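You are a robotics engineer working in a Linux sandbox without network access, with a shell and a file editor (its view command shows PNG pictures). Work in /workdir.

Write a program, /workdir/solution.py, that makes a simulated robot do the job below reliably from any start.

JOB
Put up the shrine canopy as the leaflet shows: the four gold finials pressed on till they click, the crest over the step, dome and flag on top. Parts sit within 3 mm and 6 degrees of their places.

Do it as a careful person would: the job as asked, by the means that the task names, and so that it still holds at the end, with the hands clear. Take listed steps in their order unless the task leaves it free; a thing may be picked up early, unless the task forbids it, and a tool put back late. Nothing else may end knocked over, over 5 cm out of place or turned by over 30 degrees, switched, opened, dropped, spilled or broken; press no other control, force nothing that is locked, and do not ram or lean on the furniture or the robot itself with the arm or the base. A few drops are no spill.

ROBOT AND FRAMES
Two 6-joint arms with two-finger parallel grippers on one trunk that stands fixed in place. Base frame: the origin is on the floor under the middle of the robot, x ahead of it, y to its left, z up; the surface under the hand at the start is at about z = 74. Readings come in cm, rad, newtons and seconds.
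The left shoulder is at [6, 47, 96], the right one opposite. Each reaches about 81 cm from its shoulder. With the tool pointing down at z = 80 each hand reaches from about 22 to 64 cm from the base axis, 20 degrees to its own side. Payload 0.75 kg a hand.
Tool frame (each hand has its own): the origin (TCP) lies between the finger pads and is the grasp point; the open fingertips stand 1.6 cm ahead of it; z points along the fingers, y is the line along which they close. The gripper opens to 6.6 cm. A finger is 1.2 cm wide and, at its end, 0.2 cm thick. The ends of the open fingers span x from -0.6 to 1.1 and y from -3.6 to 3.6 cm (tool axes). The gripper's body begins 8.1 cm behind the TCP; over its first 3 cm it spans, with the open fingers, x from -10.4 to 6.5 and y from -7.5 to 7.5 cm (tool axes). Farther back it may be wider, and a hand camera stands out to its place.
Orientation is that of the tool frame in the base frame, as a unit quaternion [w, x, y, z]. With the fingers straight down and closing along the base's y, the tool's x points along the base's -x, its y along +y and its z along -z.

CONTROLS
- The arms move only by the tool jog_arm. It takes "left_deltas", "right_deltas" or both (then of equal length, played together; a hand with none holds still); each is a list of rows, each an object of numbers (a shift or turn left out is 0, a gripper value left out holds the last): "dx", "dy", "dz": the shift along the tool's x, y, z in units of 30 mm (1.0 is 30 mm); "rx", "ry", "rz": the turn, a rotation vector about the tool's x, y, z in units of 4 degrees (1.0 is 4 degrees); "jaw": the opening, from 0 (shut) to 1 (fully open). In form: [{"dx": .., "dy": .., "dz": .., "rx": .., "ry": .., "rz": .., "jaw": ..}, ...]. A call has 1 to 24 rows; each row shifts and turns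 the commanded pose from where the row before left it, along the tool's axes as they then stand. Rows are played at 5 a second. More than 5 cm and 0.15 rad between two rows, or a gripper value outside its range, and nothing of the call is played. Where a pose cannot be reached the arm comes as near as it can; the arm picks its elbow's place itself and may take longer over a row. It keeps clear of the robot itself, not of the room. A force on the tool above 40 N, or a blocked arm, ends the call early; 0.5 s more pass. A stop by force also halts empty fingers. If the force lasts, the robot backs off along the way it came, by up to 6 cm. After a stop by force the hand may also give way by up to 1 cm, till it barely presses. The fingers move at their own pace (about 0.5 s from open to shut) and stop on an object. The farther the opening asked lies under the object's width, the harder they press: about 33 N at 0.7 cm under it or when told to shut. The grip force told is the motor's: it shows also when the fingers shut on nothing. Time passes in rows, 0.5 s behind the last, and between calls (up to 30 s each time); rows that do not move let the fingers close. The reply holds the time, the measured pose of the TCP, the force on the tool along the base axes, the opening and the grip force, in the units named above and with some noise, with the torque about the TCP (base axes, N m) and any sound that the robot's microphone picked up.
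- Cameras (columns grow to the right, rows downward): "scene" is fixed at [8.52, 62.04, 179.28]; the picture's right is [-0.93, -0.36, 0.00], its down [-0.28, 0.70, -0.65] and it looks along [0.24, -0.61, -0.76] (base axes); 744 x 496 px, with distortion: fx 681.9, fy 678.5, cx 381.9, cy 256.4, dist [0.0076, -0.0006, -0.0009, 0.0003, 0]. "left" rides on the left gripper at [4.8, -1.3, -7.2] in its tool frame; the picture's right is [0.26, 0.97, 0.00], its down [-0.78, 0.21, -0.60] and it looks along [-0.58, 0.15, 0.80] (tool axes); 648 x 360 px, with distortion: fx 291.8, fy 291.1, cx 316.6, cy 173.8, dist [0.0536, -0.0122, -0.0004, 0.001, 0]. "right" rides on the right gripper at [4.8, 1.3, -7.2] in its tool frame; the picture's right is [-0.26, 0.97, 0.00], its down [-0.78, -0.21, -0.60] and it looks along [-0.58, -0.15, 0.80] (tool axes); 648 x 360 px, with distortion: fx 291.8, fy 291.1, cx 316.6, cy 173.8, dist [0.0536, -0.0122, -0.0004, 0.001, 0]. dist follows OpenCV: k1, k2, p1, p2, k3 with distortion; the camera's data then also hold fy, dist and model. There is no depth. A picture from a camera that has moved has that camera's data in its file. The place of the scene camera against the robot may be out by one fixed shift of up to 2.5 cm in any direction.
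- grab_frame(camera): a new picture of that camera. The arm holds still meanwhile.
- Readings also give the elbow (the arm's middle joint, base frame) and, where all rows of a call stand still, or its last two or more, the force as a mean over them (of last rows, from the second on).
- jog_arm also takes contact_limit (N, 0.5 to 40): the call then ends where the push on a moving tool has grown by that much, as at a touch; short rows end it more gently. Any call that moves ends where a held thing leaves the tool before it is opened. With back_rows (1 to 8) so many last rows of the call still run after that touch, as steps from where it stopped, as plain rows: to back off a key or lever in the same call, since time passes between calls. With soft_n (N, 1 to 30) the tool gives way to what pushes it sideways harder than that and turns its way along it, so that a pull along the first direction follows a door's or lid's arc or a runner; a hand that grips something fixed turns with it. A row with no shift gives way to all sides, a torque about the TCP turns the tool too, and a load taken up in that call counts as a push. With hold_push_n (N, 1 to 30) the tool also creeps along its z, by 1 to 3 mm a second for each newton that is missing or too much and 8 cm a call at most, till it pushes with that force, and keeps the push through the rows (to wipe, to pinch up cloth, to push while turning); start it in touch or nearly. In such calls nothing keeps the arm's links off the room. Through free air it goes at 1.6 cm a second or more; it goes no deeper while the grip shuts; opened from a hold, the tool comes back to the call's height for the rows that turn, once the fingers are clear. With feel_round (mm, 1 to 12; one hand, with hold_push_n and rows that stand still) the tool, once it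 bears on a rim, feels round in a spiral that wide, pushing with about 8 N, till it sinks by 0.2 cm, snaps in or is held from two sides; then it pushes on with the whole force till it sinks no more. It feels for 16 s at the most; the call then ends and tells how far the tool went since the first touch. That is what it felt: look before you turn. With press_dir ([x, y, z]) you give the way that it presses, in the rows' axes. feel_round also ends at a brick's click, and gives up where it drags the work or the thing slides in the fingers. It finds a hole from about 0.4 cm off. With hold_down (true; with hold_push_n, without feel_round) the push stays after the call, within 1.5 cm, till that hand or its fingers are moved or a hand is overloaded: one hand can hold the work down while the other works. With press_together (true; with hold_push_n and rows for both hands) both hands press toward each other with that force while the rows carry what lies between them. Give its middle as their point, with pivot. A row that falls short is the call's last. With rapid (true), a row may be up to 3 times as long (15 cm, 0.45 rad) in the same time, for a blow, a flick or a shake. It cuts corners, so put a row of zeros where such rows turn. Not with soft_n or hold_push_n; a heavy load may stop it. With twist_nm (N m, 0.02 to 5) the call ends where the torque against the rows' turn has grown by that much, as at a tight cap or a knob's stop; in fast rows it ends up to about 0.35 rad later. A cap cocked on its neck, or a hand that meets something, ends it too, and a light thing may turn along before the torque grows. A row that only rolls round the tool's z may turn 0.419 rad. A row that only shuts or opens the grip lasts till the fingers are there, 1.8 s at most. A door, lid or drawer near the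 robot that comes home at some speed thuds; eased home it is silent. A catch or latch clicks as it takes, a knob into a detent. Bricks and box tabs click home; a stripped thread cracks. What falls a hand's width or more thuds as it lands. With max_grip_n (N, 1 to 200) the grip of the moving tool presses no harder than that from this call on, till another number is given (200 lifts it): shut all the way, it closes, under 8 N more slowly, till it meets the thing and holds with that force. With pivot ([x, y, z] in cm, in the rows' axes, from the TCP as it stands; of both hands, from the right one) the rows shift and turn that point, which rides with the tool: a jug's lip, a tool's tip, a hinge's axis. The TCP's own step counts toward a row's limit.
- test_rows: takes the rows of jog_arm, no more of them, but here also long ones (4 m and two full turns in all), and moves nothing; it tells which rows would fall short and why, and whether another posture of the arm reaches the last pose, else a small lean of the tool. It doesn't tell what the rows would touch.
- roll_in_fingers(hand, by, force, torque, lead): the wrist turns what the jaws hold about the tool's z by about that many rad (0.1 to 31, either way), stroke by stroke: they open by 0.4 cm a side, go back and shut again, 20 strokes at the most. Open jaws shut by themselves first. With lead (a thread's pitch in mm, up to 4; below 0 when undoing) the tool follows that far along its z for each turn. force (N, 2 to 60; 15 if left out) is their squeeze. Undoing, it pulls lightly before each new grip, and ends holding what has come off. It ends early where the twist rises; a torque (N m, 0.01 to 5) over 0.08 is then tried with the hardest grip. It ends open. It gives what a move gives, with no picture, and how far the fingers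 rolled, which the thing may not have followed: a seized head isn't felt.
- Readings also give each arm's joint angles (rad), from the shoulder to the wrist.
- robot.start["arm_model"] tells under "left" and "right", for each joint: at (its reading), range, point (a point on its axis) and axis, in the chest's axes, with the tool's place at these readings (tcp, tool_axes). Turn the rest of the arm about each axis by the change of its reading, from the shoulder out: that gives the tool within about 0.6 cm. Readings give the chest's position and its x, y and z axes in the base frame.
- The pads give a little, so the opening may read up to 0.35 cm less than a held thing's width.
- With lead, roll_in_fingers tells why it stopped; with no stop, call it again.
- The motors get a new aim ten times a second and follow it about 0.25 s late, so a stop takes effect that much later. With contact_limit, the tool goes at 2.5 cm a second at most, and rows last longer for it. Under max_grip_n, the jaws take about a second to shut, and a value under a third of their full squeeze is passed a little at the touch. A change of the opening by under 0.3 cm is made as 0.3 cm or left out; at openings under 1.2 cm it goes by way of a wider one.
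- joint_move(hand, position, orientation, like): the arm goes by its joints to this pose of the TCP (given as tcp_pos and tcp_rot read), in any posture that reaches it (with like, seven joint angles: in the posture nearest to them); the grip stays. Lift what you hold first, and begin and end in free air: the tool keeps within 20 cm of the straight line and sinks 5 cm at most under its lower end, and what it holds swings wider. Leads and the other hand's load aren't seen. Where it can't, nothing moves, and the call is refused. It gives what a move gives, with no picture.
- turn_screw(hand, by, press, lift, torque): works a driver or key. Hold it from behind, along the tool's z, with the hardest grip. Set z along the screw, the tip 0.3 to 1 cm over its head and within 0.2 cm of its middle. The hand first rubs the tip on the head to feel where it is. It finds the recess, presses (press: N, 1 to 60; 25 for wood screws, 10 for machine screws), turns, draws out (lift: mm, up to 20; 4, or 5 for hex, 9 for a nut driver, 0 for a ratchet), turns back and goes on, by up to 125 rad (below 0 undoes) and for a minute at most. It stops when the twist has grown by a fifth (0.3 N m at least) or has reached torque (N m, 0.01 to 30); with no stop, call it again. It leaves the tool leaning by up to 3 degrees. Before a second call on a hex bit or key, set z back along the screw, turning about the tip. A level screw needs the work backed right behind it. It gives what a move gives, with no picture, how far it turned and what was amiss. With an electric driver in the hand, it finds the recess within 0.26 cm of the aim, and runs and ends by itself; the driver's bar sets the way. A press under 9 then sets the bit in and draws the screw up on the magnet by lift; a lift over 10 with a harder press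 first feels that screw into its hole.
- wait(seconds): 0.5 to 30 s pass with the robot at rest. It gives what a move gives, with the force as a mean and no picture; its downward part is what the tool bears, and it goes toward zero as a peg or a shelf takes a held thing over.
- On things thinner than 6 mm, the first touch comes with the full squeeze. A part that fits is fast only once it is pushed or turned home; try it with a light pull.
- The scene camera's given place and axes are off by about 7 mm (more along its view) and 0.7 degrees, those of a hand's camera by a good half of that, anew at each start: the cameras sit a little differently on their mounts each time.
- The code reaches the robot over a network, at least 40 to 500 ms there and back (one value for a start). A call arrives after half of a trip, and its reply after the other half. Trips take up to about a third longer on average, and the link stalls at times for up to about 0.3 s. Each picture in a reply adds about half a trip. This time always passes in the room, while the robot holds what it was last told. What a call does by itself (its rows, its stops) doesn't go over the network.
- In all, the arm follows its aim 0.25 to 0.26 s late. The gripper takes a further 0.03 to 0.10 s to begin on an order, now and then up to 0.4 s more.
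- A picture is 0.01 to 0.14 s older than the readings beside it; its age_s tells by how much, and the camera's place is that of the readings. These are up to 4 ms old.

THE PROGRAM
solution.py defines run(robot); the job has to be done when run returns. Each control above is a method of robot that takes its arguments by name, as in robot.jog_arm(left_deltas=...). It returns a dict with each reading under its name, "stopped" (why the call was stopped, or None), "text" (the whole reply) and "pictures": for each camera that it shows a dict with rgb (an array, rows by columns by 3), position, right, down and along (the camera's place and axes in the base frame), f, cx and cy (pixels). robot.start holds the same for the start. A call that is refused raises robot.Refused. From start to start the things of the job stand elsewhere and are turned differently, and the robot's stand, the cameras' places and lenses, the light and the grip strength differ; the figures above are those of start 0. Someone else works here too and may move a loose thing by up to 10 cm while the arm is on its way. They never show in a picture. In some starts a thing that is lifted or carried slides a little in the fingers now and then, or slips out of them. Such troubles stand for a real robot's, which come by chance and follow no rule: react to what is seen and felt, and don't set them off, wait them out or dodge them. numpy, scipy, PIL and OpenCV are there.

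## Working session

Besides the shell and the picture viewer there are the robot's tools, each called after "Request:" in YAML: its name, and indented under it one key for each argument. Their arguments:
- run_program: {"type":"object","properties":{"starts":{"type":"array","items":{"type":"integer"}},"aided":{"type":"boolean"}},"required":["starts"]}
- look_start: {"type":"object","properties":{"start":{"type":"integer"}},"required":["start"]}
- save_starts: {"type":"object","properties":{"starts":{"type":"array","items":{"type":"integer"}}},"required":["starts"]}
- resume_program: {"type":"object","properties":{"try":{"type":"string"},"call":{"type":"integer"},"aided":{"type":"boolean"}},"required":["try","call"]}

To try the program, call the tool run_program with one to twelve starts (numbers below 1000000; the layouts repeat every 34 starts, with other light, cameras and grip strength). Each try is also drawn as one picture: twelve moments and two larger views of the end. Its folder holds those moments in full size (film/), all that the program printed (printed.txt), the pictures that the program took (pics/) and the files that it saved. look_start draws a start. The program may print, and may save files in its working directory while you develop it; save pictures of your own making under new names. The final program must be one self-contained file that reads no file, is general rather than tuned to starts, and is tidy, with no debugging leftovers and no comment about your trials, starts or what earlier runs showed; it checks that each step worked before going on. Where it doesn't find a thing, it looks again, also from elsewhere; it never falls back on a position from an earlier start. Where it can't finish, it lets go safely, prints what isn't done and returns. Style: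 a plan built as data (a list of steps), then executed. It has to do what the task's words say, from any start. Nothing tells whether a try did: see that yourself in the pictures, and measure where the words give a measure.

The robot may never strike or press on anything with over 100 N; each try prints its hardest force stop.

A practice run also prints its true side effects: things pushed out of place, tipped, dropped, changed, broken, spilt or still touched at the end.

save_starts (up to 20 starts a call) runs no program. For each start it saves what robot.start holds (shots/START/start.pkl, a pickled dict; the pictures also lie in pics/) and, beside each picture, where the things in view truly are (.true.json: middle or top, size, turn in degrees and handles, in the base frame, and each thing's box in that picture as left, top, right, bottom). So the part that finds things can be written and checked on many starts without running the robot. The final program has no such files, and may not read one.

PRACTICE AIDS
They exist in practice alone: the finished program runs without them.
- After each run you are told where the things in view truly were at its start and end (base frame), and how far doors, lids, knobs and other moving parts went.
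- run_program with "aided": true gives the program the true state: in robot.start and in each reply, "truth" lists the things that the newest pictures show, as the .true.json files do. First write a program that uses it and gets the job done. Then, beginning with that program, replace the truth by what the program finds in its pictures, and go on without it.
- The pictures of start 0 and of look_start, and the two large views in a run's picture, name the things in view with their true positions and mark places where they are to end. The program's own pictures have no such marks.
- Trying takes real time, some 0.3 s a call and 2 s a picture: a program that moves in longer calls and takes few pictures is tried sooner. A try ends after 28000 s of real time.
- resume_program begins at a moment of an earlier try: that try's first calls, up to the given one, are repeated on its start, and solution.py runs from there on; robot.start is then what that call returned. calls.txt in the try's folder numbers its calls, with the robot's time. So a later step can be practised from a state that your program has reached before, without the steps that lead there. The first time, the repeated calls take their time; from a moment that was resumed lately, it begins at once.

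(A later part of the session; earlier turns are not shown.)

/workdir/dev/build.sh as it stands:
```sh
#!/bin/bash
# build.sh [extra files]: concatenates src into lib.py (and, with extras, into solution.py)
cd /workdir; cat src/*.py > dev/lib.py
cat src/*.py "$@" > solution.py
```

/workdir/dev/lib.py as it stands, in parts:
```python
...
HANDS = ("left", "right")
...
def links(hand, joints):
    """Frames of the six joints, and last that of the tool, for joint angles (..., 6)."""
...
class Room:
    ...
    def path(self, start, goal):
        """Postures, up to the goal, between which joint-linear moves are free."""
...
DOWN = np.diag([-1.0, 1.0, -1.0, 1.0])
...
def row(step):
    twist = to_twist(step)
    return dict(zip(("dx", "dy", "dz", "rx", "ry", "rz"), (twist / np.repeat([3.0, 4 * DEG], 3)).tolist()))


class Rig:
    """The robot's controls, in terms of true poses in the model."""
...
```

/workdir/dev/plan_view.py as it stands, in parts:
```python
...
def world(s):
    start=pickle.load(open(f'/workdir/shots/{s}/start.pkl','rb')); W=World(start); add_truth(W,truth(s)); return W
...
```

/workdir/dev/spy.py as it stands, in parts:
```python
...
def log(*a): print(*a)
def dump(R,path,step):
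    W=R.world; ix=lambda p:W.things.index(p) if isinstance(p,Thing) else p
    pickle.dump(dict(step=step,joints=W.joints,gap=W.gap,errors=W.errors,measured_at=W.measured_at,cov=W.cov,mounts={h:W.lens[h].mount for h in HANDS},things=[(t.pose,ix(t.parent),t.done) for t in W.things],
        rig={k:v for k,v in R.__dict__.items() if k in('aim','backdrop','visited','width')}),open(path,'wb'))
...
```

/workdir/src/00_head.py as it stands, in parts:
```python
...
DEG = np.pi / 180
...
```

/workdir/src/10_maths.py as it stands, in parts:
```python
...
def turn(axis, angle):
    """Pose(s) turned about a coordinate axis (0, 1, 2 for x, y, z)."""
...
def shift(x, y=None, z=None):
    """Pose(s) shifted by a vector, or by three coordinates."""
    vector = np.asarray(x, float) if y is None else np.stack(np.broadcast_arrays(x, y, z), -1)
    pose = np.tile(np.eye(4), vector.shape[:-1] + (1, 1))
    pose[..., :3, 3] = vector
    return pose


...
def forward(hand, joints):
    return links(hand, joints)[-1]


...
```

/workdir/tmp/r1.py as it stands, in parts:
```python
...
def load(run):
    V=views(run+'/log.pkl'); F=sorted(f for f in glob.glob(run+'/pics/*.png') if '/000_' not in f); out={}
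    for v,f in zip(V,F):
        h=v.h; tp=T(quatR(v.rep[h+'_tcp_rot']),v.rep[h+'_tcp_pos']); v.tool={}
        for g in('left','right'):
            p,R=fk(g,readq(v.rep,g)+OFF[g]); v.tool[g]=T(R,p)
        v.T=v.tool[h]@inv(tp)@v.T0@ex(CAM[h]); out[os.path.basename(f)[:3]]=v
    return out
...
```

```bash
cd /workdir; cat src/60_rig.py src/65_scout.py src/70_grasps.py
```

```text
# ---------------------------------------------------------------- moving the arms

DOWN = np.diag([-1.0, 1.0, -1.0, 1.0])
HOME = {hand: inverse(hand, shift(SHOULDER[hand] + (20, 0, 12)) @ DOWN)[0] for hand in HANDS}
BASES = [(Shape(box(-16, 9, -11, 11, -24, -13, ROBOT, "blank") + box(-6, 6, -6, 6, -13, 6, ROBOT, "blank")),
          shift(SHOULDER[hand])) for hand in HANDS]
MASSES = ((1, 0.55 * UPPER_ARM, 0.8), (2, (0, 0, 12), 0.35), (3, (0, 0, -5), 0.45), (5, (0, 0, 8), 0.8))
FULL_GAP = 6.6


def friction_band(hand, joints):
    """Middle and half width of the band, beyond its aim, in which each joint comes to rest."""
    frames, torque = links(hand, joints), np.zeros(6)
    for link, centre, mass in MASSES:
        point = apply(frames[link], [centre])[0]
        for k in range(link + 1):
            torque[k] += np.cross(point - frames[k][:3, 3], (0, 0, -0.0981 * mass)) @ frames[k][:3, JOINT_AXES[k]]
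    torque *= MIRROR[hand]
    middle = np.array([0, 2.5, 0, 0, 0, 0]) + torque * (0, 2.9, 1.5, 10, 9, 0)
    half = np.array([2.1, 8.6, 6.0, 2.5, 3.5, 2.0]) + np.abs(torque) * (0, 1.5, 0, 0, 0, 0)
    return middle / 1000, half / 1000


def row(step):
    twist = to_twist(step)
    return dict(zip(("dx", "dy", "dz", "rx", "ry", "rz"), (twist / np.repeat([3.0, 4 * DEG], 3)).tolist()))


class Rig:
    """The robot's controls, in terms of true poses in the model."""

    def __init__(self, robot):
        self.robot, self.world = robot, World(robot.start)
        self.aim, self.reply = dict(self.world.joints), robot.start
        self.backdrop = shift(52, 0, TABLE)

    def call(self, control, **arguments):
        try:
            reply = getattr(self.robot, control)(**arguments)
        except self.robot.Refused as refusal:
            raise Trouble(f"{control} was refused: {refusal}") from None
        self.world.read(reply)
        self.reply = reply
        if reply["stopped"]:
            self.aim = dict(self.world.joints)
            raise Trouble(f"{control} was stopped: {reply['stopped']}")
        return reply

    def posture(self, hand):
        return self.world.joints[hand] + self.world.errors[hand][0]

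    def held(self, hand):
        return next((thing for thing in self.world.things if thing.parent == hand), None)

    def obstacles(self, without):
        """All that is in the way but the arms and some things."""
        world = self.world
        return (world.placed([t for t in world.things if t not in without]) + BASES + [(BACKDROP, self.backdrop)]
                + [(UNKNOWN, np.eye(4))] * world.blind())

    def room(self, hand):
        world, back = self.world, inv(self.world.tool(hand))
        load = [(shape, back @ pose) for shape, pose in world.placed(world.family(hand))]
        return Room(hand, self.obstacles(world.family(hand)) + world.robot_shapes(OTHER[hand]), world.gap[hand], load)

    def aims(self, hand, postures):
        """Aims that lead through true postures, each after one that takes up the joints' slack."""
        aims, before, aim = [], self.world.joints[hand], self.aim[hand]
        for joints in np.asarray(postures) - self.world.errors[hand][0]:
            middle, half = friction_band(hand, joints)
            way = np.clip((joints - before) / 0.004, -1, 1)
            lead = way * half - middle + (1 - np.abs(way)) * np.clip(aim - before + middle, -half, half)
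            aims.append((before + lead, joints + lead))
            before, aim = joints, joints + lead
        return aims

    def swing(self, hand, aim):
        tool = forward(hand, aim)
        self.aim[hand] = aim
        self.call("joint_move", hand=hand, position=tool[:3, 3].tolist(), like=np.insert(aim, 2, 0).tolist(),
                  orientation=np.roll(Rotation.from_matrix(tool[:3, :3]).as_quat(), 1).tolist())

    def travel(self, hand, goal):
        """Go to a posture on a free path."""
        for posture in self.room(hand).path(self.posture(hand), goal):
            start = self.posture(hand)
            tools = forward(hand, np.array([start, (start + posture) / 2, posture]))[:, :3, 3]
            bulge = tools[1] - (tools[0] + tools[2]) / 2
            parts = 1 + int(max(norm(bulge) / 9, -bulge[2] / 2.5))
            for part in range(1, parts + 1):
                self.swing(hand, self.aims(hand, [start + (posture - start) * part / parts])[0][1])
        self.rest()

    def park(self, hand):
        if np.abs(self.posture(hand) - HOME[hand]).max() > 0.15:
            self.travel(hand, HOME[hand])

    def rest(self):
        self.call("wait", seconds=0.5)

    def play(self, hand, aims, **options):
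        """Jog through aims, and let the arm come to rest."""
        tools = forward(hand, np.array([self.aim[hand], *aims]))
        rows = [row(inv(a) @ b) for a, b in zip(tools, tools[1:])] + [{}]
        self.aim[hand] = aims[-1]
        for first in range(0, len(rows), 24):
            self.call("jog_arm", **{f"{hand}_deltas": rows[first:first + 24]}, **options)

    def glide(self, hand, goal, step=1.0, pivot=(0, 0, 0)):
        """Take the tool straight to a pose nearby; a turn is about a point in its frame."""
        now, lever = self.world.tool(hand), shift(pivot)
        twist = to_twist(inv(now @ lever) @ goal @ lever)
        count = int(max(norm(twist[:3]), norm(twist[3:]) * 20) / step) + 1
        model = inv(now) @ forward(hand, self.posture(hand))
        postures = [self.posture(hand)]
        for share in np.arange(1, count + 1) / count:
            joints, apart = solve(hand, now @ lever @ from_twist(share * twist) @ inv(lever) @ model, postures[-1])
            if apart > 1.2:
                raise Trouble(f"the {hand} arm cannot follow a straight line there")
            postures.append(joints)
        pairs = self.aims(hand, postures[1:])
        self.play(hand, [pairs[0][0]] + [aim for _, aim in pairs])

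    def nudge(self, hand, step):
        """Shift the aim without turning it, which disturbs the arm least."""
        count = int(norm(step) / 0.4) + 1
        tools = shift(np.outer(np.arange(1, count + 1) / count, step)) @ forward(hand, self.aim[hand])
        aims, apart = solve(hand, tools, self.aim[hand])
        if apart.max() > 1.2:
            raise Trouble(f"the {hand} arm cannot reach on")
        self.play(hand, aims)

    def jaws(self, hand, gap):
        self.call("jog_arm", **{f"{hand}_deltas": [{"jaw": float(np.clip(gap / FULL_GAP, 0, 1))}, {}]})

    def picture(self, hand):
        world = self.world
        picture = self.robot.grab_frame(camera=hand)["pictures"][hand]
        tool = camera_pose(picture) @ inv(world.lens[hand].mount)
        world.joints[hand] = world.refine(hand, world.joints[hand], tool)
        return View(hand, world.lens[hand], picture["rgb"])

    def look(self, *hands):
        for hand in hands:
            self.world.update(self.picture(hand))


# ---------------------------------------------------------------- looking round

class Scout(Rig):
    """Brings the cameras to where they are needed, and finds what is lost."""

    def __init__(self, robot):
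        super().__init__(robot)
        self.visited = {hand: [self.posture(hand)] for hand in HANDS}

    def viewpoints(self, hand, target, distances, steepness=-1.0):
        """Free postures that show a point from different sides, and how awkward each is."""
        mount = self.world.mount(hand)
        turns = np.array([turn(2, way * DEG) @ turn(1, -tilt * DEG) @ DOWN @ turn(2, roll * DEG) for way, tilt, roll
                          in product(range(0, 360, 20), range(0, 106, 15), (-90, -45, 0, 45, 90, 160, 200))])
        tools = np.concatenate([shift(target) @ turns @ shift(-apply(mount, [(0, -0.15 * d, d)])[0]) for d in distances])
        sight = (tools @ mount)[:, :3, 3] - target
        joints, cost = solve(hand, tools)
        cost += 0.15 * np.abs(joints - self.posture(hand)).sum(1) + np.where(unit(sight)[:, 2] > steepness, 0, np.inf)
        order = np.argsort(cost)[:min(400, np.isfinite(cost).sum())]
        if len(order):
            order = order[self.room(hand).at(joints[order]) > 2.0]
        cells = np.c_[heading(sight) // 0.7, unit(sight)[:, 2] // 0.3, norm(sight, axis=1) // 7][order]
        best = order[np.sort(np.unique(cells, axis=0, return_index=True)[1])]
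        return joints[best], cost[best]

    def go_to_best(self, hand, postures, costs):
        for k in np.argsort(costs)[:3]:
            with suppress(NoWay):
                if norm(postures[k] - self.posture(hand)) > 0.01:
                    self.travel(hand, postures[k])
                return

    def watch(self, hand, thing, other, point=(0, 0, 0), stay=0.0):
        """Bring a camera to where it tells most about a point of a thing against another frame."""
        world = self.world
        target = apply(world.pose(thing), [(np.array(point) + thing.shape.middle) / 2])[0]
        postures, costs = self.viewpoints(hand, target, (16, 23, 32, 45))
        postures, costs = np.vstack([self.posture(hand), postures[:24]]), np.r_[stay, costs[:24] + 1]
        kept = world.snapshot()
        world.loosen(thing, spread(0.2, 0.2, 2, 2))
        weights = (1, 1, 0.5, 3, 3, 0 if thing.name in TURNED else 4)
        doubts = [norm(world.foresee(hand, joints, thing, other, point) * weights) for joints in postures]
        world.restore(kept)
        self.go_to_best(hand, postures, np.log(doubts) + 0.06 * costs)

    def scan(self, hand, target, distance):
        """Look down on a point from a posture unlike the former ones, and seek there what is lost."""
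        world = self.world
        self.park(OTHER[hand])
        postures, costs = self.viewpoints(hand, np.r_[target, TABLE], (distance, 1.25 * distance), 0.6)
        novelty = norm(postures[:, None] - self.visited[hand], axis=2).min(1)
        self.go_to_best(hand, postures, 0.5 * costs - np.minimum(novelty, 1.2))
        self.visited[hand].append(self.posture(hand))
        view = self.picture(hand)
        world.update(view)
        for thing in world.things:
            if thing.parent is None and thing.lost and (thing.name in BOARDS or not world.blind()):
                locate(world, view, thing)

    def nearest_hand(self, point):
        free = [hand for hand in HANDS if not self.held(hand)]
        return min(free, key=lambda hand: norm(SHOULDER[hand][:2] - point[:2]))

    def shows(self, thing):
        """Whether the last picture bears out the thing's pose; None if it shows too little of it."""
        matched, expected = np.sum([member.seen for member in self.world.family(thing)], 0)
        return None if expected < 14 else bool(matched > 0.45 * expected)

    def confirm(self, thing):
        """Look at a thing from other sides, and lose it if it isn't there."""
        hand, votes = self.nearest_hand(self.world.pose(thing)[:, 3]), []
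        self.park(OTHER[hand])
        while len(votes) < 4 and votes.count(True) < 2 and votes.count(False) < 2:
            self.watch(hand, thing, hand, stay=np.inf)
            self.look(hand)
            votes.append(self.shows(thing))
        if votes.count(True) < max(1, votes.count(False)):
            self.world.lose(thing)
        return not thing.lost

    def find(self, thing, near=None):
        """Search the table for a thing, first round a point, until it is found and confirmed."""
        middle = 46 if self.world.blind() else self.world.trays_x()
        targets = [np.array([middle + x, y]) for x in (-12, 10) for y in (-20, -45, 5, -65, 30)]
        if near is not None:
            targets = [near[:2]] * 2 + sorted(targets, key=lambda target: norm(target - near[:2]))
        for target in targets * 2:
            if not thing.lost and self.confirm(thing):
                return
            self.scan(self.nearest_hand(target), target, 30)
        raise Trouble(f"the {thing.name} is nowhere to be seen")

    def survey(self):
        """Find all things; the views from many postures also tell the errors of the arms."""
        world = self.world
        for hand in HANDS:
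            self.park(hand)
        for hand, y in (("left", 25), ("left", 0), ("right", -20), ("right", -45)):
            self.scan(hand, (46, y), 42)
        for name in BOARDS:
            if world.named(name).lost:
                self.find(world.named(name))
        self.backdrop = shift(world.trays_x() + 17, 0, TABLE)
        for hand, tray in zip(HANDS[::-1], BOARDS[1::-1]):
            for name in (tray, "plinth") * 3:
                self.scan(hand, world.named(name).pose[:2, 3] - RNG.uniform((0, -5), (12, 5)), 28)
                if self.shows(world.named(name)) is False:
                    self.find(world.named(name))
        for name in ("flag", "dome"):
            self.find(world.named(name))
            self.backdrop[0, 3] = max(self.backdrop[0, 3], world.named(name).pose[0, 3] + 8)


# ---------------------------------------------------------------- grasps

ROUND, FACES = range(0, 360, 15), (0, 180)
WALL = 1.76  # between a slot and the edge of the plinth, which is drawn with one fingertip in the slot
# Point between the pads, its lead over the TCP, width, sides, leans from the part's axis, cost.
GRASP_FAMILIES = {
    "plinth": [((x, y, PLINTH_TOP - 0.35), 1.35, WALL, sides, range(0, 41, 10), 0)
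               for x, y, sides in ((0, 7.12, FACES), (-8.62, 0, (90, 270)), (8.62, 0, (90, 270)))],
    "screen": [((0, 0, 8.3), 0, 0.6, FACES, range(0, 46, 15), 0)]
    + [((sign * x, 0, z), lead, 0.6, (side,), leans, cost) for side, sign in ((0, -1), (180, 1)) for x, z, lead, leans, cost
       in ((3.4, 7.6, 0, range(15, 91, 15), 0.3), (4.9, 7.6, 0.5, range(45, 91, 15), 1.2), (3.8, 4, 0, range(45, 121, 15), 0.6))],
    "railing": [((0, 0, 2.6), 0.3, 0.6, FACES, range(0, 61, 15), 0)]
    + [((x, 0, 3.25), 1.1, 0.6, FACES, (0, 8, 16), 1.0) for x in (-3, -1.5, 0, 1.5, 3)]
    + [((x, 0, 2.6), 0.3, 0.6, (side,), range(0, 106, 15), 0.6) for side, x in ((0, -2.8), (180, 2.8))],
    "crest": [((0, 0, 1.9), 0.4, 0.6, FACES, range(0, 61, 15), 0)]
    + [((x, 0, 1.2), 0.8, 0.6, (side,), range(30, 121, 15), 1.0) for side, x in ((0, -2.5), (180, 2.5))],
    "pillar": [((0, 0, 11.8), 0, 2.2, ROUND, range(0, 91, 15), 0.6), ((0, 0, 6.9), 0, 1.7, ROUND, range(45, 121, 15), 0),
               ((0, 0, 0.6), 0.3, 2.2, ROUND, range(90, 151, 30), 1.5)],
    "roof": [((0, 0, 2.6), 0.9, 5.2, ROUND, range(0, 46, 15), 0)],
    "finial": [((0, 0, 1.35), 0.7, 2.1, ROUND, range(0, 121, 15), 0)],
    "dome": [((0, 0, 4.75), 1.25, 1.8, ROUND, range(0, 31, 15), 0), ((0, 0, 1.6), 0.4, 5.4, ROUND, range(0, 166, 15), 1.0)],
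    "flag": [((0, 0, 0.65), 1.15, 1.3, ROUND, range(0, 136, 15), 0), ((0, 0, 4.4), 0.5, 0.5, FACES, range(0, 91, 15), 1.0)],
}
SYMMETRY = {name: turn(2, np.array(ROUND if name in TURNED else FACES if name == "railing" else (0,)) * DEG)
            for name in GRASP_FAMILIES}
# How deep each part goes into its seat.
DEPTH = {"plinth": 0, "screen": 1.4, "railing": 1.4, "pillar": 1.4, "roof": 2.0,
         "finial": 1.0, "crest": 1.0, "dome": 1.2, "flag": 1.4}
BACK_OFF, HAND_OVER = 5.0, 5.0


def opening(width):
    return min(FULL_GAP, width + (0.5 if width == WALL else 1.5))


@dataclass
class Grasps:
    """Poses of the tool in a part's frame; those of one kind differ by a symmetry of the part."""
    tools: np.ndarray
    widths: np.ndarray
    costs: np.ndarray
    kinds: np.ndarray

    def best_of_kind(self, costs):
        best = np.full(self.kinds.max() + 1, np.inf)
        np.minimum.at(best, self.kinds, costs)
        return best[self.kinds]


@cache
def grasps_of(name):
    found, kinds, part = [], {}, Scene([(SHAPES[name], np.eye(4))], hulls=True)
    for point, lead, width, sides, leans, cost in GRASP_FAMILIES[name]:
        for side, lean, roll in product(sides, leans, FACES):
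            if lean == 0 and roll:
                continue
            tool = shift(point) @ turn(2, side * DEG) @ turn(1, -lean * DEG) @ DOWN @ turn(2, roll * DEG) @ shift(0, 0, -lead)
            balls = carried(hand_balls(opening(width)), tool @ shift(0, 0, [0, -1.5, -3]))
            if width == WALL or part.room(balls).min() > 0.1:
                kind = (point[0] * (-1 if side else 1), point[2], lean, roll) if len(SYMMETRY[name]) > 1 else len(found)
                found.append((tool, width, cost, kinds.setdefault(kind, len(kinds))))
    return Grasps(*map(np.array, zip(*found)))


def access(hand, name, pose, tools, widths, obstacles):
    """How awkward it is to take a part from a pose, or to leave it there, with each grasp."""
    at = pose @ tools
    joints, cost = solve(hand, at)
    others = [solve(hand, near, joints) for near in (at @ shift(0, 0, -BACK_OFF), shift(0, 0, DEPTH[name] + 2) @ at)]
    for posture, apart in others:
        cost += np.where((apart < 1.1) & (posture[:, 4] * joints[:, 4] > 0.03), 0, np.inf)
    cost += 1.2 * lean_of(at @ DOWN) ** 2
    for width in np.unique(widths):
        mine = np.nonzero((widths == width) & np.isfinite(cost))[0]
        room = Room(hand, obstacles, opening(width))
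        for postures, least in ((joints, 0.1), (others[0][0], 0.6), (others[1][0], 0.3), ((joints + others[0][0]) / 2, 0.3)):
            if len(mine):
                free = room.at(postures[mine], 1.5)
                cost[mine] += np.where(free > least, 1.2 * np.maximum(0, least + 0.9 - free) ** 2, np.inf)
                mine = mine[free > least]
    return cost


def leanings(part):
    """How a part may be leant as it is taken, and what that costs: a plate has play in its slot."""
    leans = (0, 4.5, -4.5) if part.name in ("screen", "railing") and part.parent is not None else (0,)
    return [(shift(0, 0, -0.7) @ turn(0, lean * DEG) @ shift(0, 0, 0.7), abs(lean) / 3) for lean in leans]


def clash(name, tool, width):
    """For each grasp, how much it is in the way of another hand that holds the part."""
    grasps, half = grasps_of(name), opening(width) / 2
    angle = np.arccos(np.clip(grasps.tools[:, :3, 2] @ tool[:3, 2], -1, 1))
    cost = np.where(angle > 50 * DEG, 0.5 * np.maximum(0, 2.2 - angle) ** 2, np.inf)
    hand = [(FINGERS[0], shift(0, half, 0)), (FINGERS[1], shift(0, -half, 0)), (PALM, np.eye(4)),
            (FINGERS[0], shift(0, width / 2, 0)), (FINGERS[1], shift(0, -width / 2, 0))]
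    scene = Scene([(shape, tool @ pose) for shape, pose in hand])
    for other in np.unique(grasps.widths):
        mine = np.nonzero((grasps.widths == other) & np.isfinite(cost))[0]
        if len(mine):
            balls = np.vstack([hand_balls(opening(other)), hand_balls(other)[:len(FINGER_BALLS) * 2]])
            free = scene.room(carried(balls + np.outer(np.clip(-0.1 * balls[:, 2], 0, 0.8), (0, 0, 0, 1)), grasps.tools[mine]))
            cost[mine] += np.where(free > 0.6, np.maximum(0, 2.2 - free) ** 2, np.inf)
    return cost


@cache
def clash_of(name, index):
    grasps = grasps_of(name)
    return grasps.best_of_kind(clash(name, grasps.tools[index], grasps.widths[index]))


def with_hand_over(name, values):
    """What it costs to seat a part from each grasp if it may pass to the other hand once more."""
    grasps, better = grasps_of(name), dict(values)
    for hand in HANDS:
        theirs = values[OTHER[hand]]
        firsts = np.unique(grasps.kinds, return_index=True)[1]
        firsts = firsts[np.argsort(theirs[firsts])]
        for index in firsts[np.isfinite(theirs[firsts])][:60]:
            better[hand] = np.minimum(better[hand], theirs[index] + HAND_OVER + clash_of(name, index))
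    return better
```

```bash
cd /workdir; cat src/80_handling.py src/85_seating.py src/90_job.py src/95_plan.py
```

```text
# ---------------------------------------------------------------- handling the parts

GRIPPED = np.array([0.15, 0.08, 0.15, 1.2 * DEG, 2.5 * DEG, 1.2 * DEG])
SLIPPED = np.array([0.1, 0.015, 0.1, 0.3 * DEG, 1.5 * DEG, 0.3 * DEG])
BUMPED = spread(0.06, 0.002, 0.01, 0.3)


@dataclass
class Place:
    """A seat on a base, and the turns of a part under which it fits there."""
    base: Thing
    seat: np.ndarray
    turns: np.ndarray


class Handler(Scout):
    """Takes parts, passes them from hand to hand, and draws boards over the table."""

    def __init__(self, robot):
        super().__init__(robot)
        self.width = dict.fromkeys(HANDS, 0.0)

    def taking_costs(self, hand, part, pose, more=()):
        grasps = grasps_of(part.name)
        return access(hand, part.name, pose, grasps.tools, grasps.widths, self.obstacles([part]) + list(more))

    def seating_costs(self, part, place):
        grasps, goal = grasps_of(part.name), self.world.pose(place.base) @ place.seat
        turns = place.turns if len(place.turns) > len(SYMMETRY[part.name]) else place.turns[:1]
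        return {hand: grasps.costs + grasps.best_of_kind(
            np.min([self.taking_costs(hand, part, goal @ spin) for spin in turns], 0)) for hand in HANDS}

    def choose(self, parts, place):
        """The part, hand, leaning and grasp with which a place is filled most easily."""
        takes = [(part, hand, lean, extra + self.taking_costs(hand, part, self.world.pose(part) @ lean))
                 for part in parts for hand in HANDS for lean, extra in leanings(part)]
        values = self.seating_costs(parts[0], place)
        for passes in range(3):
            part, hand, lean, costs = min(takes, key=lambda take: (take[3] + values[take[1]]).min())
            costs = costs + values[hand]
            if costs.min() < HAND_OVER * (passes + 1) + 2 or (passes == 2 and np.isfinite(costs.min())):
                return part, hand, lean, costs.argmin()
            values = with_hand_over(part.name, values)
        raise NoWay(f"no grasp leads from the {part.name} to its place")

    def reach_for(self, hand, part, grasp, width):
        """Bring the open fingers round a part, guided by their own camera."""
        world, planned = self.world, self.world.pose(part) @ grasp
        joints, cost = solve(hand, planned)
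        joints, apart = solve(hand, planned @ shift(0, 0, -BACK_OFF), joints)
        if np.isinf(cost + apart):
            raise NoWay(f"the {part.name} is out of reach")
        self.jaws(hand, opening(width))
        self.travel(hand, joints)
        for back in (2.0, 0):
            self.look(hand)
            if norm((world.pose(part) @ grasp - planned)[:3, 3]) > 1.5:
                raise Trouble(f"the {part.name} has moved")
            if self.shows(part) is False and back:
                raise Astray(part)
            self.glide(hand, world.pose(part) @ grasp @ shift(0, 0, -back))
            for _ in range(2):
                miss = (world.pose(part) @ grasp @ shift(0, 0, -back) - world.tool(hand))[:3, 3]
                if norm(miss - back / 2 * (miss @ planned[:3, 2]) * planned[:3, 2]) > 0.13:
                    self.nudge(hand, miss)

    def grip(self, hand, part, grasp, width):
        """Shut the fingers; they centre the part and turn it to lie flat between them."""
        world = self.world
        self.jaws(hand, 0)
        self.width[hand] = world.gap[hand]
        if not max(0.05, width - 0.55) < world.gap[hand] < width + 0.35:
            self.jaws(hand, opening(width))
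            self.back_off(hand)
            raise Astray(part)
        off = to_twist(inv(world.tool(hand)) @ world.pose(part) @ grasp)
        return from_twist(off * (1, 0, 1, 0, 1, 0)) @ inv(grasp)

    def pick(self, hand, part, lean, index):
        world, grasps = self.world, grasps_of(part.name)
        grasp, width, base = grasps.tools[index], grasps.widths[index], part.parent
        self.park(OTHER[hand])
        self.reach_for(hand, part, lean @ grasp, width)
        world.put(part, self.grip(hand, part, lean @ grasp, width) @ lean, hand, GRIPPED)
        self.glide(hand, shift(0, 0, DEPTH[part.name] + 2) @ world.tool(hand), step=0.6)
        if base is not None:
            world.loosen(base.root, 2 * BUMPED)
        self.look(hand)

    def let_go(self, hand):
        self.jaws(hand, opening(self.width[hand] + 0.1))

    def back_off(self, hand):
        self.glide(hand, self.world.tool(hand) @ shift(0, 0, -BACK_OFF))

    def meeting(self, giver, part, grasp):
        """A posture of the giving arm in which the other can come for the part in a grasp."""
        taker, count, front = OTHER[giver], 4000, self.world.trays_x() - 12
        poses = shift(RNG.uniform((front, -20, 88), (front + 16, 20, 112), (count, 3)))
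        poses[:, :3, :3] = Rotation.random(count, RNG).as_matrix()
        cost, postures = 0.06 * (poses[:, 2, 3] - 88), {}
        for hand, tool in ((giver, inv(part.pose)), (taker, grasp)):
            joints, awkward = solve(hand, poses @ tool)
            back, apart = solve(hand, poses @ tool @ shift(0, 0, -BACK_OFF), joints)
            cost += awkward + np.where((apart < 0.8) & (back[:, 4] * joints[:, 4] > 0.05), 0, np.inf)
            postures[hand] = np.stack([joints, back], 1)
        cost += 0.1 * np.abs(postures[giver][:, 0] - self.posture(giver)).sum(1)
        rooms = {giver: Room(giver, self.obstacles([part]), self.width[giver], [(part.shape, part.pose)]),
                 taker: Room(taker, self.obstacles([part]), FULL_GAP)}
        for k in np.argsort(cost)[:min(60, np.isfinite(cost).sum())]:
            arm = Room(taker, [(ARM, links(giver, postures[giver][k, 0])[3])], FULL_GAP)
            if all(rooms[h].at(postures[h][k], 4).min() > 3 for h in HANDS) and arm.at(postures[taker][k]).min() > 2:
                return postures[giver][k, 0]
        return None

    def hand_over(self, giver, part, values):
        """Pass a part to the other hand, in the grasp from which it is seated most easily."""
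        world, grasps, taker = self.world, grasps_of(part.name), OTHER[giver]
        costs = values[taker] + clash(part.name, inv(part.pose), self.width[giver] + 0.1)
        for index in np.argsort(costs)[:min(12, np.isfinite(costs).sum())]:
            grasp, width = grasps.tools[index], grasps.widths[index]
            posture = self.meeting(giver, part, grasp)
            if posture is not None:
                break
        else:
            raise NoWay(f"the {part.name} cannot be passed to the other hand")
        self.park(taker)
        self.travel(giver, posture)
        world.loosen(part, SLIPPED)
        self.look(giver)
        self.watch(taker, part, taker, grasp[:3, 3])
        self.look(taker)
        self.reach_for(taker, part, grasp, width)
        pose = self.grip(taker, part, grasp, width)
        self.let_go(giver)
        world.put(part, pose, taker, GRIPPED)
        self.back_off(giver)
        self.look(giver, taker)

    def draw(self, board, goal, handles):
        """Draw a board over the table towards a pose, holding it by itself or by a part on it."""
        world, start = self.world, board.pose
        for share in (1, 0.6, 0.3):
            end = between(start, goal, share)
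            takes = [(handle, hand, sum(access(hand, handle.name, pose @ inv(start) @ world.pose(handle),
                                               *astuple(grasps_of(handle.name))[:2], self.obstacles(without))
                                        for pose, without in ((start, [handle]), (end, world.family(board)))))
                     for handle in handles for hand in HANDS]
            handle, hand, costs = min(takes, key=lambda take: take[2].min())
            if costs.min() < 9:
                break
        else:
            raise NoWay(f"the {board.name} cannot be drawn nearer")
        grasp, width = (column[costs.argmin()] for column in astuple(grasps_of(handle.name))[:2])
        self.park(OTHER[hand])
        self.watch(OTHER[hand], board, None)
        self.reach_for(hand, handle, grasp, width)
        self.grip(hand, handle, grasp, width)
        try:
            hold = inv(board.pose) @ world.tool(hand)
            for _ in range(10):
                left = apart_by(board.pose, end)
                if left < 0.6:
                    break
                pose = between(board.pose, end, min(1, 3.5 / left))
                self.glide(hand, shift(0, 0, 0.1) @ pose @ hold, step=0.6)
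                board.pose = pose
                world.loosen(board, spread(0.4, 0.05, 0.5, 3))
                self.look(hand, OTHER[hand])
                log('   drawn', to_twist(inv(pose) @ board.pose) * (1, 1, 1, 57, 57, 57), to_twist(inv(board.pose @ hold) @ world.tool(hand)) * (1, 1, 1, 57, 57, 57), world.gap[hand], board.seen)
                if world.gap[hand] < self.width[hand] - 0.5 or self.shows(board) is False:
                    raise Astray(board)
        finally:
            self.jaws(hand, opening(width))
            self.back_off(hand)
            level = shift(*board.pose[:2, 3], TABLE) @ turn(2, heading(board.pose[:, 0]))
            world.put(board, level, None, spread(0.3, 0.03, 0.1, 1.5))
        self.look(hand, OTHER[hand])


# ---------------------------------------------------------------- seating a part

# Half the length of a plate's tab, and the tilt at which its first corner goes in.
TABS = {"screen": (5.0, 5 * DEG), "railing": (3.2, 7 * DEG), "crest": (2.0, 9 * DEG)}


class Seating:
    """Brings a held part's tip into its hole, under both cameras, and lowers it."""

    def __init__(self, rig, hand, part, base, seat):
        self.rig, self.world, self.hand, self.part, self.base, self.seat = rig, rig.world, hand, part, base, seat
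        self.depth = DEPTH[part.name]
        side = 1 if inv(part.pose)[0, 3] > 0 else -1
        half, self.tilt = side * np.array(TABS.get(part.name, (0, 0)))
        self.tip, self.mouth = np.array([half, 0, -self.depth]), seat @ shift(half, 0, 0)
        self.outward = np.sign(half)

    def tool_for(self, place, tilt):
        """The tool's pose with the tip at a place against the mouth of the hole."""
        return self.world.pose(self.base) @ self.mouth @ shift(place) @ turn(1, tilt) @ shift(-self.tip) @ inv(self.part.pose)

    def tip_now(self):
        return apply(inv(self.world.pose(self.base) @ self.mouth) @ self.world.pose(self.part), [self.tip])[0]

    def glide(self, place, tilt, step=1.0):
        self.rig.glide(self.hand, self.tool_for(place, tilt), step, apply(self.part.pose, [self.tip])[0])

    def nudge(self, step):
        self.rig.nudge(self.hand, (self.world.pose(self.base) @ self.seat)[:3, :3] @ step)

    def measure(self, touched=True):
        if touched:
            self.world.loosen(self.part, SLIPPED)
            self.world.loosen(self.base.root, BUMPED)
        self.rig.look(self.hand, OTHER[self.hand])
        log('   tip', self.tip_now(), 'doubt', self.world.doubt(self.part, self.base, self.tip)[:3], 'rot', np.degrees(to_twist(inv(self.world.pose(self.base) @ self.seat) @ self.world.pose(self.part))[3:]), self.rig.reply[self.hand + '_contact_force'], self.part.seen, self.base.seen)
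        return self.tip_now()

    def approach(self):
        rig, hand = self.rig, self.hand
        joints, cost = solve(hand, self.tool_for((0, 0, -self.depth), 0))
        joints, apart = solve(hand, self.tool_for((0, 0, 2.4), self.tilt), joints)
        if np.isinf(cost + apart):
            raise NoWay(f"the place of the {self.part.name} is out of reach")
        rig.park(OTHER[hand])
        rig.travel(hand, joints)
        self.world.loosen(self.part, SLIPPED)
        rig.look(hand)
        rig.watch(OTHER[hand], self.part, self.base, self.tip)
        self.measure(False)

    def enter(self):
        """Lower the tip over the hole, steering as it goes; tell whether it went in."""
        over = np.array([-0.35 * self.outward, 0, 0])
        self.glide(over + (0, 0, 1.1), self.tilt)
        self.measure(False)
        for height in (0.65, 0.45, 0.35):
            miss = over - self.tip_now()
            if norm(miss[:2] * (0.3 if self.outward else 1, 1)) > 0.06 or miss[2] < -0.9:
                self.nudge(np.minimum(miss + (0, 0, height), (9, 9, 0)))
                log('      steer', self.tip_now())
        self.nudge(over - self.tip_now() - (0, 0, 0.5))
        tip = self.measure()
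        if tip[2] > -0.3 and norm((tip - over)[:2] * (0.3 if self.outward else 1, 1)) < 0.16:
            self.nudge(over - tip - (0, 0, 0.5))
            tip = self.measure()
        return tip[2] < -0.3 or self.part.name == "finial" and tip[2] < -0.12

    def level(self):
        """Slide a tab's corner to the end of its slot, then lower the other corner."""
        for _ in range(3):
            tip = self.tip_now()
            if tip[0] * self.outward > -0.05:
                break
            self.nudge((0.1 * self.outward - tip[0], 0, 0))
            self.measure()
        self.glide((0.12 * self.outward, 0, max(-0.6, self.tip_now()[2])), 0, 0.25)
        self.measure()

    def lower(self):
        for _ in range(4):
            left = self.tip_now()[2] + self.depth
            if left < 0.1:
                return
            self.nudge((0, 0, -left - 0.15))
            self.measure()

    def press(self):
        for _ in range(14):
            self.nudge((0, 0, -0.3))
            log('      press', tail(self.rig.reply), self.world.gap[self.hand])
            self.measure()
            if "click" in self.rig.reply["text"]:
                return

    def run(self):
        self.approach()
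        for _ in range(8):
            if self.enter():
                break
            self.rig.glide(self.hand, shift(0, 0, 2.2) @ self.world.tool(self.hand))
        else:
            raise Trouble(f"the {self.part.name} does not go in")
        if self.outward:
            self.level()
        if self.part.name == "finial":
            self.press()
        else:
            self.lower()


# ---------------------------------------------------------------- the job

class Builder(Handler):
    """The steps of the job; each can be begun anew after a trouble."""

    def seating_turn(self, hand, part, place):
        """The turn of the held part under which this hand can seat it best, and the cost."""
        costs = access(hand, part.name, self.world.pose(place.base) @ place.seat, place.turns @ inv(part.pose),
                       np.full(len(place.turns), self.width[hand] + 0.1), self.obstacles([part]))
        return place.turns[costs.argmin()], costs.min()

    def bring(self, parts, place):
        """Seat one of some like parts at a place, and see that it sits there."""
        world = self.world
        part = next((part for part in parts if part.parent in HANDS), None)
        if part is None:
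            part, hand, lean, index = self.choose([part for part in parts if part.parent is place.base] or parts, place)
            log(part.name, hand, index, np.degrees(lean_of(grasps_of(part.name).tools[index] @ DOWN)).round(), grasps_of(part.name).tools[index][:3, 3])
            self.pick(hand, part, lean, index)
        for _ in range(4):
            hand = part.parent
            spin, cost = self.seating_turn(hand, part, place)
            if cost < 12:
                break
            self.hand_over(hand, part, with_hand_over(part.name, self.seating_costs(part, place)))
        else:
            raise NoWay(f"found no grasp in which the {part.name} can be seated")
        seat = place.seat @ spin
        Seating(self, hand, part, place.base, seat).run()
        self.let_go(hand)
        world.put(part, seat, place.base, spread(0.1, 0.3, 2, 1))
        self.back_off(hand)
        self.look(hand, OTHER[hand])
        log('   seated', to_twist(inv(seat) @ part.pose) * (1, 1, 1, 57, 57, 57), part.seen)
        return part

    def fit(self, name, base, seat):
        parts = [thing for thing in self.world.things if thing.name == name and not thing.done]
        self.bring(parts, Place(self.world.named(base), seat, SYMMETRY[name])).done = True

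    def plinth_way(self):
        """Poses of the plinth from where it is to where both arms reach it well, clear of the trays."""
        world, plinth = self.world, self.world.named("plinth")
        trays = Scene(world.placed(world.named(name) for name in BOARDS[:2]))
        goals = shift(max(33.0, world.trays_x() - 11), np.arange(-45, 20), TABLE) @ turn(2, -90 * DEG)
        ways = np.array([[between(plinth.pose, goal, share) for share in np.linspace(0, 1, 8)] for goal in goals])
        room = trays.room(carried(shape_balls(plinth.shape), ways))
        tight = np.maximum(0, np.minimum(0.5, room[:, 0]) - room.min(1)) + np.maximum(0, 1.5 - room[:, -1])
        return ways[(np.abs(goals[:, 1, 3]) + 20 * tight).argmin()]

    def clear_way(self, name):
        """Stand the dome or the flag in its hole in the roof's tray if it is where the shrine will be."""
        world, thing, tray = self.world, self.world.named(name), self.world.named("roof tray")
        if thing.parent is None:
            way = self.plinth_way()
            swept = Scene([(SHAPES["plinth"], pose) for pose in way])
            cost = min(self.taking_costs(hand, thing, thing.pose, [(SHRINE, way[-1])]).min() for hand in HANDS)
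            if swept.room(carried(shape_balls(thing.shape), thing.pose)) > 2.5 and cost < 4:
                return
        turns = SYMMETRY[name] if name in TURNED else turn(2, np.arange(0, 360, 30) * DEG)
        self.bring([thing], Place(tray, shift(*TRAY_HOLES[name], TRAY_TOP), turns))

    def draw_plinth(self):
        plinth = self.world.named("plinth")
        goal = self.plinth_way()[-1]
        for _ in range(4):
            if apart_by(plinth.pose, goal) < 1.5:
                return
            self.draw(plinth, goal, [plinth])
        raise Trouble("the plinth does not come nearer")


def on_plinth(x, y, yaw=0):
    return "plinth", shift(x, y, PLINTH_TOP) @ turn(2, yaw * DEG)


PLAN = [
    ("find the parts", Builder.survey, ()),
    ("get the flag out of the way", Builder.clear_way, ("flag",)),
    ("get the dome out of the way", Builder.clear_way, ("dome",)),
    ("draw the plinth within reach", Builder.draw_plinth, ()),
    ("back screen", Builder.fit, ("screen", *on_plinth(0, 5.9))),
    ("left railing", Builder.fit, ("railing", *on_plinth(-7.4, 0, 90))),
    ("right railing", Builder.fit, ("railing", *on_plinth(7.4, 0, 90))),
    ("back right pillar", Builder.fit, ("pillar", *on_plinth(7.4, 5.9))),
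    ("back left pillar", Builder.fit, ("pillar", *on_plinth(-7.4, 5.9))),
    ("front right pillar", Builder.fit, ("pillar", *on_plinth(7.4, -5.9))),
    ("front left pillar", Builder.fit, ("pillar", *on_plinth(-7.4, -5.9))),
    ("roof", Builder.fit, ("roof", "plinth", shift(0, 0, PLINTH_TOP + PILLAR_TOP))),
    ("back right finial", Builder.fit, ("finial", "roof", shift(7.4, 5.9, ROOF_TOP))),
    ("front right finial", Builder.fit, ("finial", "roof", shift(7.4, -5.9, ROOF_TOP))),
    ("back left finial", Builder.fit, ("finial", "roof", shift(-7.4, 5.9, ROOF_TOP))),
    ("front left finial", Builder.fit, ("finial", "roof", shift(-7.4, -5.9, ROOF_TOP))),
    ("crest", Builder.fit, ("crest", "roof", shift(0, -6.8, ROOF_TOP))),
    ("dome", Builder.fit, ("dome", "roof", shift(0, 0, HUB_TOP))),
    ("flag", Builder.fit, ("flag", "dome", shift(0, 0, DOME_TOP))),
]
```

```bash
cd /workdir; ls runs | tail -5; ls runs/020*; tail -40 runs/020*/printed.txt; python3 - <<'E'
import pickle,glob
import numpy as np
np.set_printoptions(precision=2,suppress=True,linewidth=200)
L=pickle.load(open(glob.glob('runs/020*/log.pkl')[0],'rb'))
for i in range(222,len(L)):
    n,k,r=L[i]
    if 'text' in r:
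        t=' | '.join(l for l in r['text'].split('\n') if not l.startswith(('left_', 'right_', 'chest', 'clock')))
        print(i,n,list(k)[:1],r.get('left_tcp_pos'),r.get('right_tcp_pos'),t[:300])
    else: print(i,n,r.get('refused'))
E
```

```text
016_start18
017_start18
018_start18
019_start18
020_start18
calls.txt
film
film.png
log.pkl
pics
printed.txt
snaps.pkl
solution.py
start.pkl
state_0.pkl
state_109.pkl
state_158.pkl
state_201.pkl
state_73.pkl
screen left 1 15.0 [0.  0.  8.3]
   tip [-0.22  0.06  2.09] doubt [0.03 0.02 0.03] rot [ 0.06 -3.78  0.18] [0.0, -0.1, 2.8] (87, 87) (148, 148)
   tip [0.29 0.04 1.03] doubt [0.02 0.02 0.02] rot [ 0.07 -4.82  0.03] [2.0, -2.2, 3.2] (95, 95) (141, 141)
      steer [ 0.45 -0.01  0.55]
   tip [ 0.28  0.12 -0.44] doubt [0.03 0.02 0.03] rot [ 0.19 -4.9  -0.13] [2.1, -2.4, 4.4] (81, 83) (101, 101)
   tip [-0.06  0.07 -0.99] doubt [0.03 0.03 0.03] rot [ 0.34 -4.84  0.2 ] [6.6, -7.5, 2.9] (66, 68) (88, 88)
   tip [-0.16  0.09 -0.77] doubt [0.03 0.03 0.03] rot [ 0.11 -0.52  0.24] [-11.6, 13.0, -1.8] (58, 61) (88, 88)
   tip [-0.14  0.07 -1.36] doubt [0.03 0.03 0.03] rot [-0.24 -0.54  0.12] [-3.4, 6.1, 1.3] (64, 66) (88, 88)
   seated [-0.08 -0.   -0.06 -0.24 -0.22 -0.04] (73, 79)
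== left railing 201 t 228.6 cpu 24
railing left 72 30.0 [-2.95  0.    2.86]
   tip [ 0.17 -0.16  2.37] doubt [0.03 0.02 0.03] rot [ 0.11 -6.83 -0.02] [-0.2, -1.6, 2.2] (61, 80) (137, 146)
   tip [0.4  0.07 1.25] doubt [0.03 0.02 0.03] rot [ 0.03 -7.07 -0.03] [0.1, -2.2, 4.6] (60, 76) (125, 130)
      steer [0.3  0.06 0.82]
   tip [0.43 0.13 0.84] doubt [0.04 0.02 0.04] rot [ 0.03 -7.16  0.04] [-1.3, 0.0, 4.9] (48, 69) (115, 117)
   tip [0.43 0.13 0.83] doubt [0.04 0.02 0.04] rot [ 0.03 -7.15  0.14] [-0.4, 0.2, 4.9] (50, 69) (113, 116)
REFUSED jog_arm row 1 steps farther than a row can; nothing moved
Traceback (most recent call last):
  File "solution.py", line 1930, in run
    action(R,*args)
    ~~~~~~^^^^^^^^^
  File "solution.py", line 1799, in fit
    self.bring(parts, Place(self.world.named(base), seat, SYMMETRY[name])).done = True
    ~~~~~~~~~~^^^^^^^^^^^^^^^^^^^^^^^^^^^^^^^^^^^^^^^^^^^^^^^^^^^^^^^^^^^^
  File "solution.py", line 1789, in bring
    Seating(self, hand, part, place.base, seat).run()
    ~~~~~~~~~~~~~~~~~~~~~~~~~~~~~~~~~~~~~~~~~~~~~~~^^
  File "solution.py", line 1750, in run
    self.rig.glide(self.hand, shift(0, 0, 2.2) @ self.world.tool(self.hand))
    ~~~~~~~~~~~~~~^^^^^^^^^^^^^^^^^^^^^^^^^^^^^^^^^^^^^^^^^^^^^^^^^^^^^^^^^^
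  File "solution.py", line 1207, in glide
    self.play(hand, [pairs[0][0]] + [aim for _, aim in pairs])
    ~~~~~~~~~^^^^^^^^^^^^^^^^^^^^^^^^^^^^^^^^^^^^^^^^^^^^^^^^^
  File "solution.py", line 1192, in play
    self.call("jog_arm", **{f"{hand}_deltas": rows[first:first + 24]}, **options)
    ~~~~~~~~~^^^^^^^^^^^^^^^^^^^^^^^^^^^^^^^^^^^^^^^^^^^^^^^^^^^^^^^^^^^^^^^^^^^^
  File "solution.py", line 1126, in call
    raise Trouble(f"{control} was refused: {refusal}") from None
<run_path>.Trouble: jog_arm was refused: row 1 steps farther than a row can; nothing moved
cpu 26 s
222 joint_move ['hand'] [29.37, 6.31, 83.62] [38.0, -26.54, 104.64] 
223 joint_move ['hand'] [29.35, 6.33, 83.59] [32.59, -0.55, 92.94] 
224 wait ['seconds'] [29.34, 6.3, 83.56] [32.62, -0.48, 92.95] 
225 grab_frame ['camera'] None None taken
226 grab_frame ['camera'] None None taken
227 jog_arm ['left_deltas'] [29.53, 6.56, 82.44] [32.63, -0.43, 92.97] left joints allow a turn about the tool's z of: [1.92, -4.189]
228 grab_frame ['camera'] None None taken
229 grab_frame ['camera'] None None taken
230 jog_arm ['left_deltas'] [29.57, 6.62, 82.04] [32.68, -0.41, 92.95] left hand out of reach, approached as far as the arm can: row 2 (row 2: the arm would meet the robot's body; short by 0.3 cm and 0.0 rad) | left joints allow a turn about the tool's z of: [1.92, -4.189]
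231 jog_arm ['left_deltas'] [29.57, 6.63, 82.03] [32.68, -0.4, 92.95] left hand out of reach, approached as far as the arm can: row 1 (row 1: the arm would meet the robot's body; short by 0.4 cm and 0.0 rad) | left joints allow a turn about the tool's z of: [1.92, -4.189]
232 grab_frame ['camera'] None None taken
233 grab_frame ['camera'] None None taken
234 jog_arm ['left_deltas'] [29.57, 6.64, 82.0] [32.69, -0.38, 92.95] left hand out of reach, approached as far as the arm can: row 1 (row 1: the arm would meet the robot's body; short by 0.4 cm and 0.0 rad) | left joints allow a turn about the tool's z of: [1.92, -4.189]
235 grab_frame ['camera'] None None taken
236 grab_frame ['camera'] None None taken
237 jog_arm row 1 steps farther than a row can; nothing moved
```

```bash
cd /workdir; cat > tmp/sc.py <<'E'
import pickle,glob,sys
sys.path.insert(0,'dev')
from lib import *
np.set_printoptions(precision=2,suppress=True,linewidth=200)
for f in sorted(glob.glob('runs/*/log.pkl')):
    try: L=pickle.load(open(f,'rb'))
    except Exception as e: print(f,e); continue
    for i,e in enumerate(L):
        r=e[-1] if isinstance(e[-1],dict) else None
        if r is None: continue
        t=r.get('text','') or r.get('refused','')
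        if 'meet' in t or 'other' in t:
            print(f,i,[l[:230] for l in t.split('\n') if 'meet' in l or 'other' in l][:1])
            if 'left_tcp_pos' in r:
              for h in HANDS:
                q=np.delete(r[h+'_joint angles'],2); fr=links(h,q)
                print('   ',h,q,'elbow',fr[2][:3,3],'wrist',fr[3][:3,3],'tcp',fr[-1][:3,3],'x',fr[-1][:3,0],'y',fr[-1][:3,1])
E
OMP_NUM_THREADS=1 python3 tmp/sc.py | cut -c1-330 | head -70
```

```text
runs/018_start18/log.pkl 51 ['right hand would fall short: row 20, 21, 22, 23, 24 (row 20: the arm would meet the other arm; short by 0.8 cm and 0.0 rad; no clear posture reaches the last pose from here; it does with the tool turned by [0.262, 0.0, 0.0] rad ab']
runs/018_start18/log.pkl 58 ['right hand would fall short: row 20, 21, 22, 23, 24 (row 20: the arm would meet the other arm; short by 0.7 cm and 0.0 rad; no clear posture reaches the last pose from here; it does with the tool turned by [0.192, 0.122, 0.14] rad']
runs/020_start18/log.pkl 230 ["left hand out of reach, approached as far as the arm can: row 2 (row 2: the arm would meet the robot's body; short by 0.3 cm and 0.0 rad)"]
    left [ 1.28  0.52  1.82 -0.9   0.8  -1.14] elbow [ 11.67  27.7  119.04] wrist [17.74  7.04 98.15] tcp [29.57  6.59 82.06] x [0.8  0.07 0.59] y [ 0.05 -1.    0.06]
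    right [ 0.86  0.65  1.13  0.56  1.37 -0.15] elbow [ 20.98 -29.71 116.3 ] wrist [ 40.19  -7.53 110.07] tcp [32.64 -0.39 93.01] x [-0.64 -0.77 -0.04] y [-0.67  0.53  0.52]
runs/020_start18/log.pkl 231 ["left hand out of reach, approached as far as the arm can: row 1 (row 1: the arm would meet the robot's body; short by 0.4 cm and 0.0 rad)"]
    left [ 1.28  0.52  1.82 -0.9   0.8  -1.14] elbow [ 11.67  27.7  119.04] wrist [17.74  7.06 98.13] tcp [29.56  6.63 82.04] x [0.8  0.07 0.59] y [ 0.05 -1.    0.06]
    right [ 0.86  0.65  1.13  0.56  1.37 -0.15] elbow [ 20.98 -29.71 116.3 ] wrist [ 40.19  -7.53 110.07] tcp [32.67 -0.36 93.01] x [-0.64 -0.77 -0.04] y [-0.67  0.53  0.52]
runs/020_start18/log.pkl 234 ["left hand out of reach, approached as far as the arm can: row 1 (row 1: the arm would meet the robot's body; short by 0.4 cm and 0.0 rad)"]
    left [ 1.28  0.52  1.82 -0.9   0.8  -1.14] elbow [ 11.67  27.7  119.04] wrist [17.74  7.06 98.13] tcp [29.56  6.63 82.04] x [0.8  0.07 0.59] y [ 0.05 -1.    0.06]
    right [ 0.86  0.65  1.13  0.56  1.37 -0.15] elbow [ 21.   -29.68 116.26] wrist [ 40.21  -7.51 109.97] tcp [32.66 -0.37 92.91] x [-0.64 -0.77 -0.04] y [-0.67  0.53  0.52]
```

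```bash
cd /workdir; cat > tmp/body.py <<'E'
def run(robot):
    R=Rig(robot); out=[]
    hand='left'
    now=forward(hand,R.world.joints[hand])
    for lean,roll in ((0,0),(0,180),(0,90),(35,0),(35,180),(70,0)):
      for y in (-6,0,7,14,20,26):
        for z in (78,86,96,110):
            # wrist target path: x from 30 down
            rot=turn(1,-lean*DEG)@DOWN@turn(2,roll*DEG)
            wz=z+20*np.cos(lean*DEG)
            tools=[shift(x+20*np.sin(lean*DEG),y,z)@rot for x in 26-np.arange(23)*1.0]
            seq=[now]+tools
            rows=[row(inv(a)@b) for a,b in zip(seq,seq[1:])]
            try:
                t=robot.test_rows(left_deltas=rows)['text']
            except robot.Refused as e: t='REFUSED '+str(e)
            t=[l for l in t.split('\n') if not l.startswith(('left_', 'right_', 'chest', 'clock'))]
            out.append((lean,roll,y,z,t))
    pickle.dump(out,open('body.pkl','wb'))
    print(out[0])
E
dev/build.sh dev/spy.py tmp/body.py
```

```text
(no output)
```

Request:
run_program:
  starts: [18]
  aided: true

```text
start 18: the program ran to its end; ended at 24 s after 144 calls; force stops 0; side effects: none; picture: runs/021_start18/film.png
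truly, at the start (base frame, cm): canopy plinth middle [43.3, 2.9, 75.4], turned -87.0 degrees; pillar middle [45.9, 40.9, 82.4], turned -87.0 degrees; pillar middle [46.3, 35.3, 82.4], turned -87.0 degrees; pillar middle [46.6, 29.7, 82.4], turned -87.0 degrees; pillar middle [46.9, 24.1, 82.4], turned -87.0 degrees; back screen middle [53.4, 32.9, 80.7], turned -87.0 degrees; side railing middle [38.6, 38.0, 77.2], turned -87.0 degrees; side railing middle [39.3, 26.1, 77.2], turned -87.0 degrees; canopy roof middle [50.1, -27.0, 77.7], turned -87.0 degrees; dome middle [33.7, -11.9, 77.1], turned -87.0 degrees; saffron flag middle [56.1, -9.7, 74.4], turned 81.0 degrees; crest middle [35.9, -34.3, 77.6], turned -87.0 degrees; gold finial middle [31.5, 40.0, 77.7], turned -87.0 degrees; gold finial middle [31.8, 34.4, 77.7], turned -87.0 degrees; gold finial middle [32.1, 28.9, 77.7], turned -87.0 degrees; gold finial middle [32.4, 23.3, 77.7], turned -87.0 degrees
truly, at the end (base frame, cm): canopy plinth middle [43.3, 2.9, 75.4], turned -87.0 degrees; pillar middle [45.9, 40.9, 82.4], turned -87.0 degrees; pillar middle [46.3, 35.3, 82.4], turned -87.0 degrees; pillar middle [46.6, 29.7, 82.4], turned -87.0 degrees; pillar middle [46.9, 24.1, 82.4], turned -87.0 degrees; back screen middle [53.4, 32.9, 80.7], turned -87.0 degrees; side railing middle [38.6, 38.0, 77.2], turned -87.0 degrees; side railing middle [39.3, 26.1, 77.2], turned -87.0 degrees; canopy roof middle [50.1, -27.0, 77.7], turned -87.0 degrees; dome middle [33.7, -11.9, 77.1], turned -87.0 degrees; saffron flag middle [56.1, -9.7, 74.4], turned 81.0 degrees; crest middle [35.9, -34.3, 77.6], turned -87.0 degrees; gold finial middle [31.5, 40.0, 77.7], turned -87.0 degrees; gold finial middle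 [31.8, 34.4, 77.7], turned -87.0 degrees; gold finial middle [32.1, 28.9, 77.7], turned -87.0 degrees; gold finial middle [32.4, 23.3, 77.7], turned -87.0 degrees
(0, 0, -6, 78, ['left hand would fall short: row 1, 2, 3, 4, 7, 8, 9, 10, 11, 12, 13, 14, 15, 16, 17, 18, 19, 20, 21, 22, 23 (row 1: the arm would meet the other arm; short by 12.7 cm and 0.0 rad; no clear posture reaches the last pose from here)'])
```

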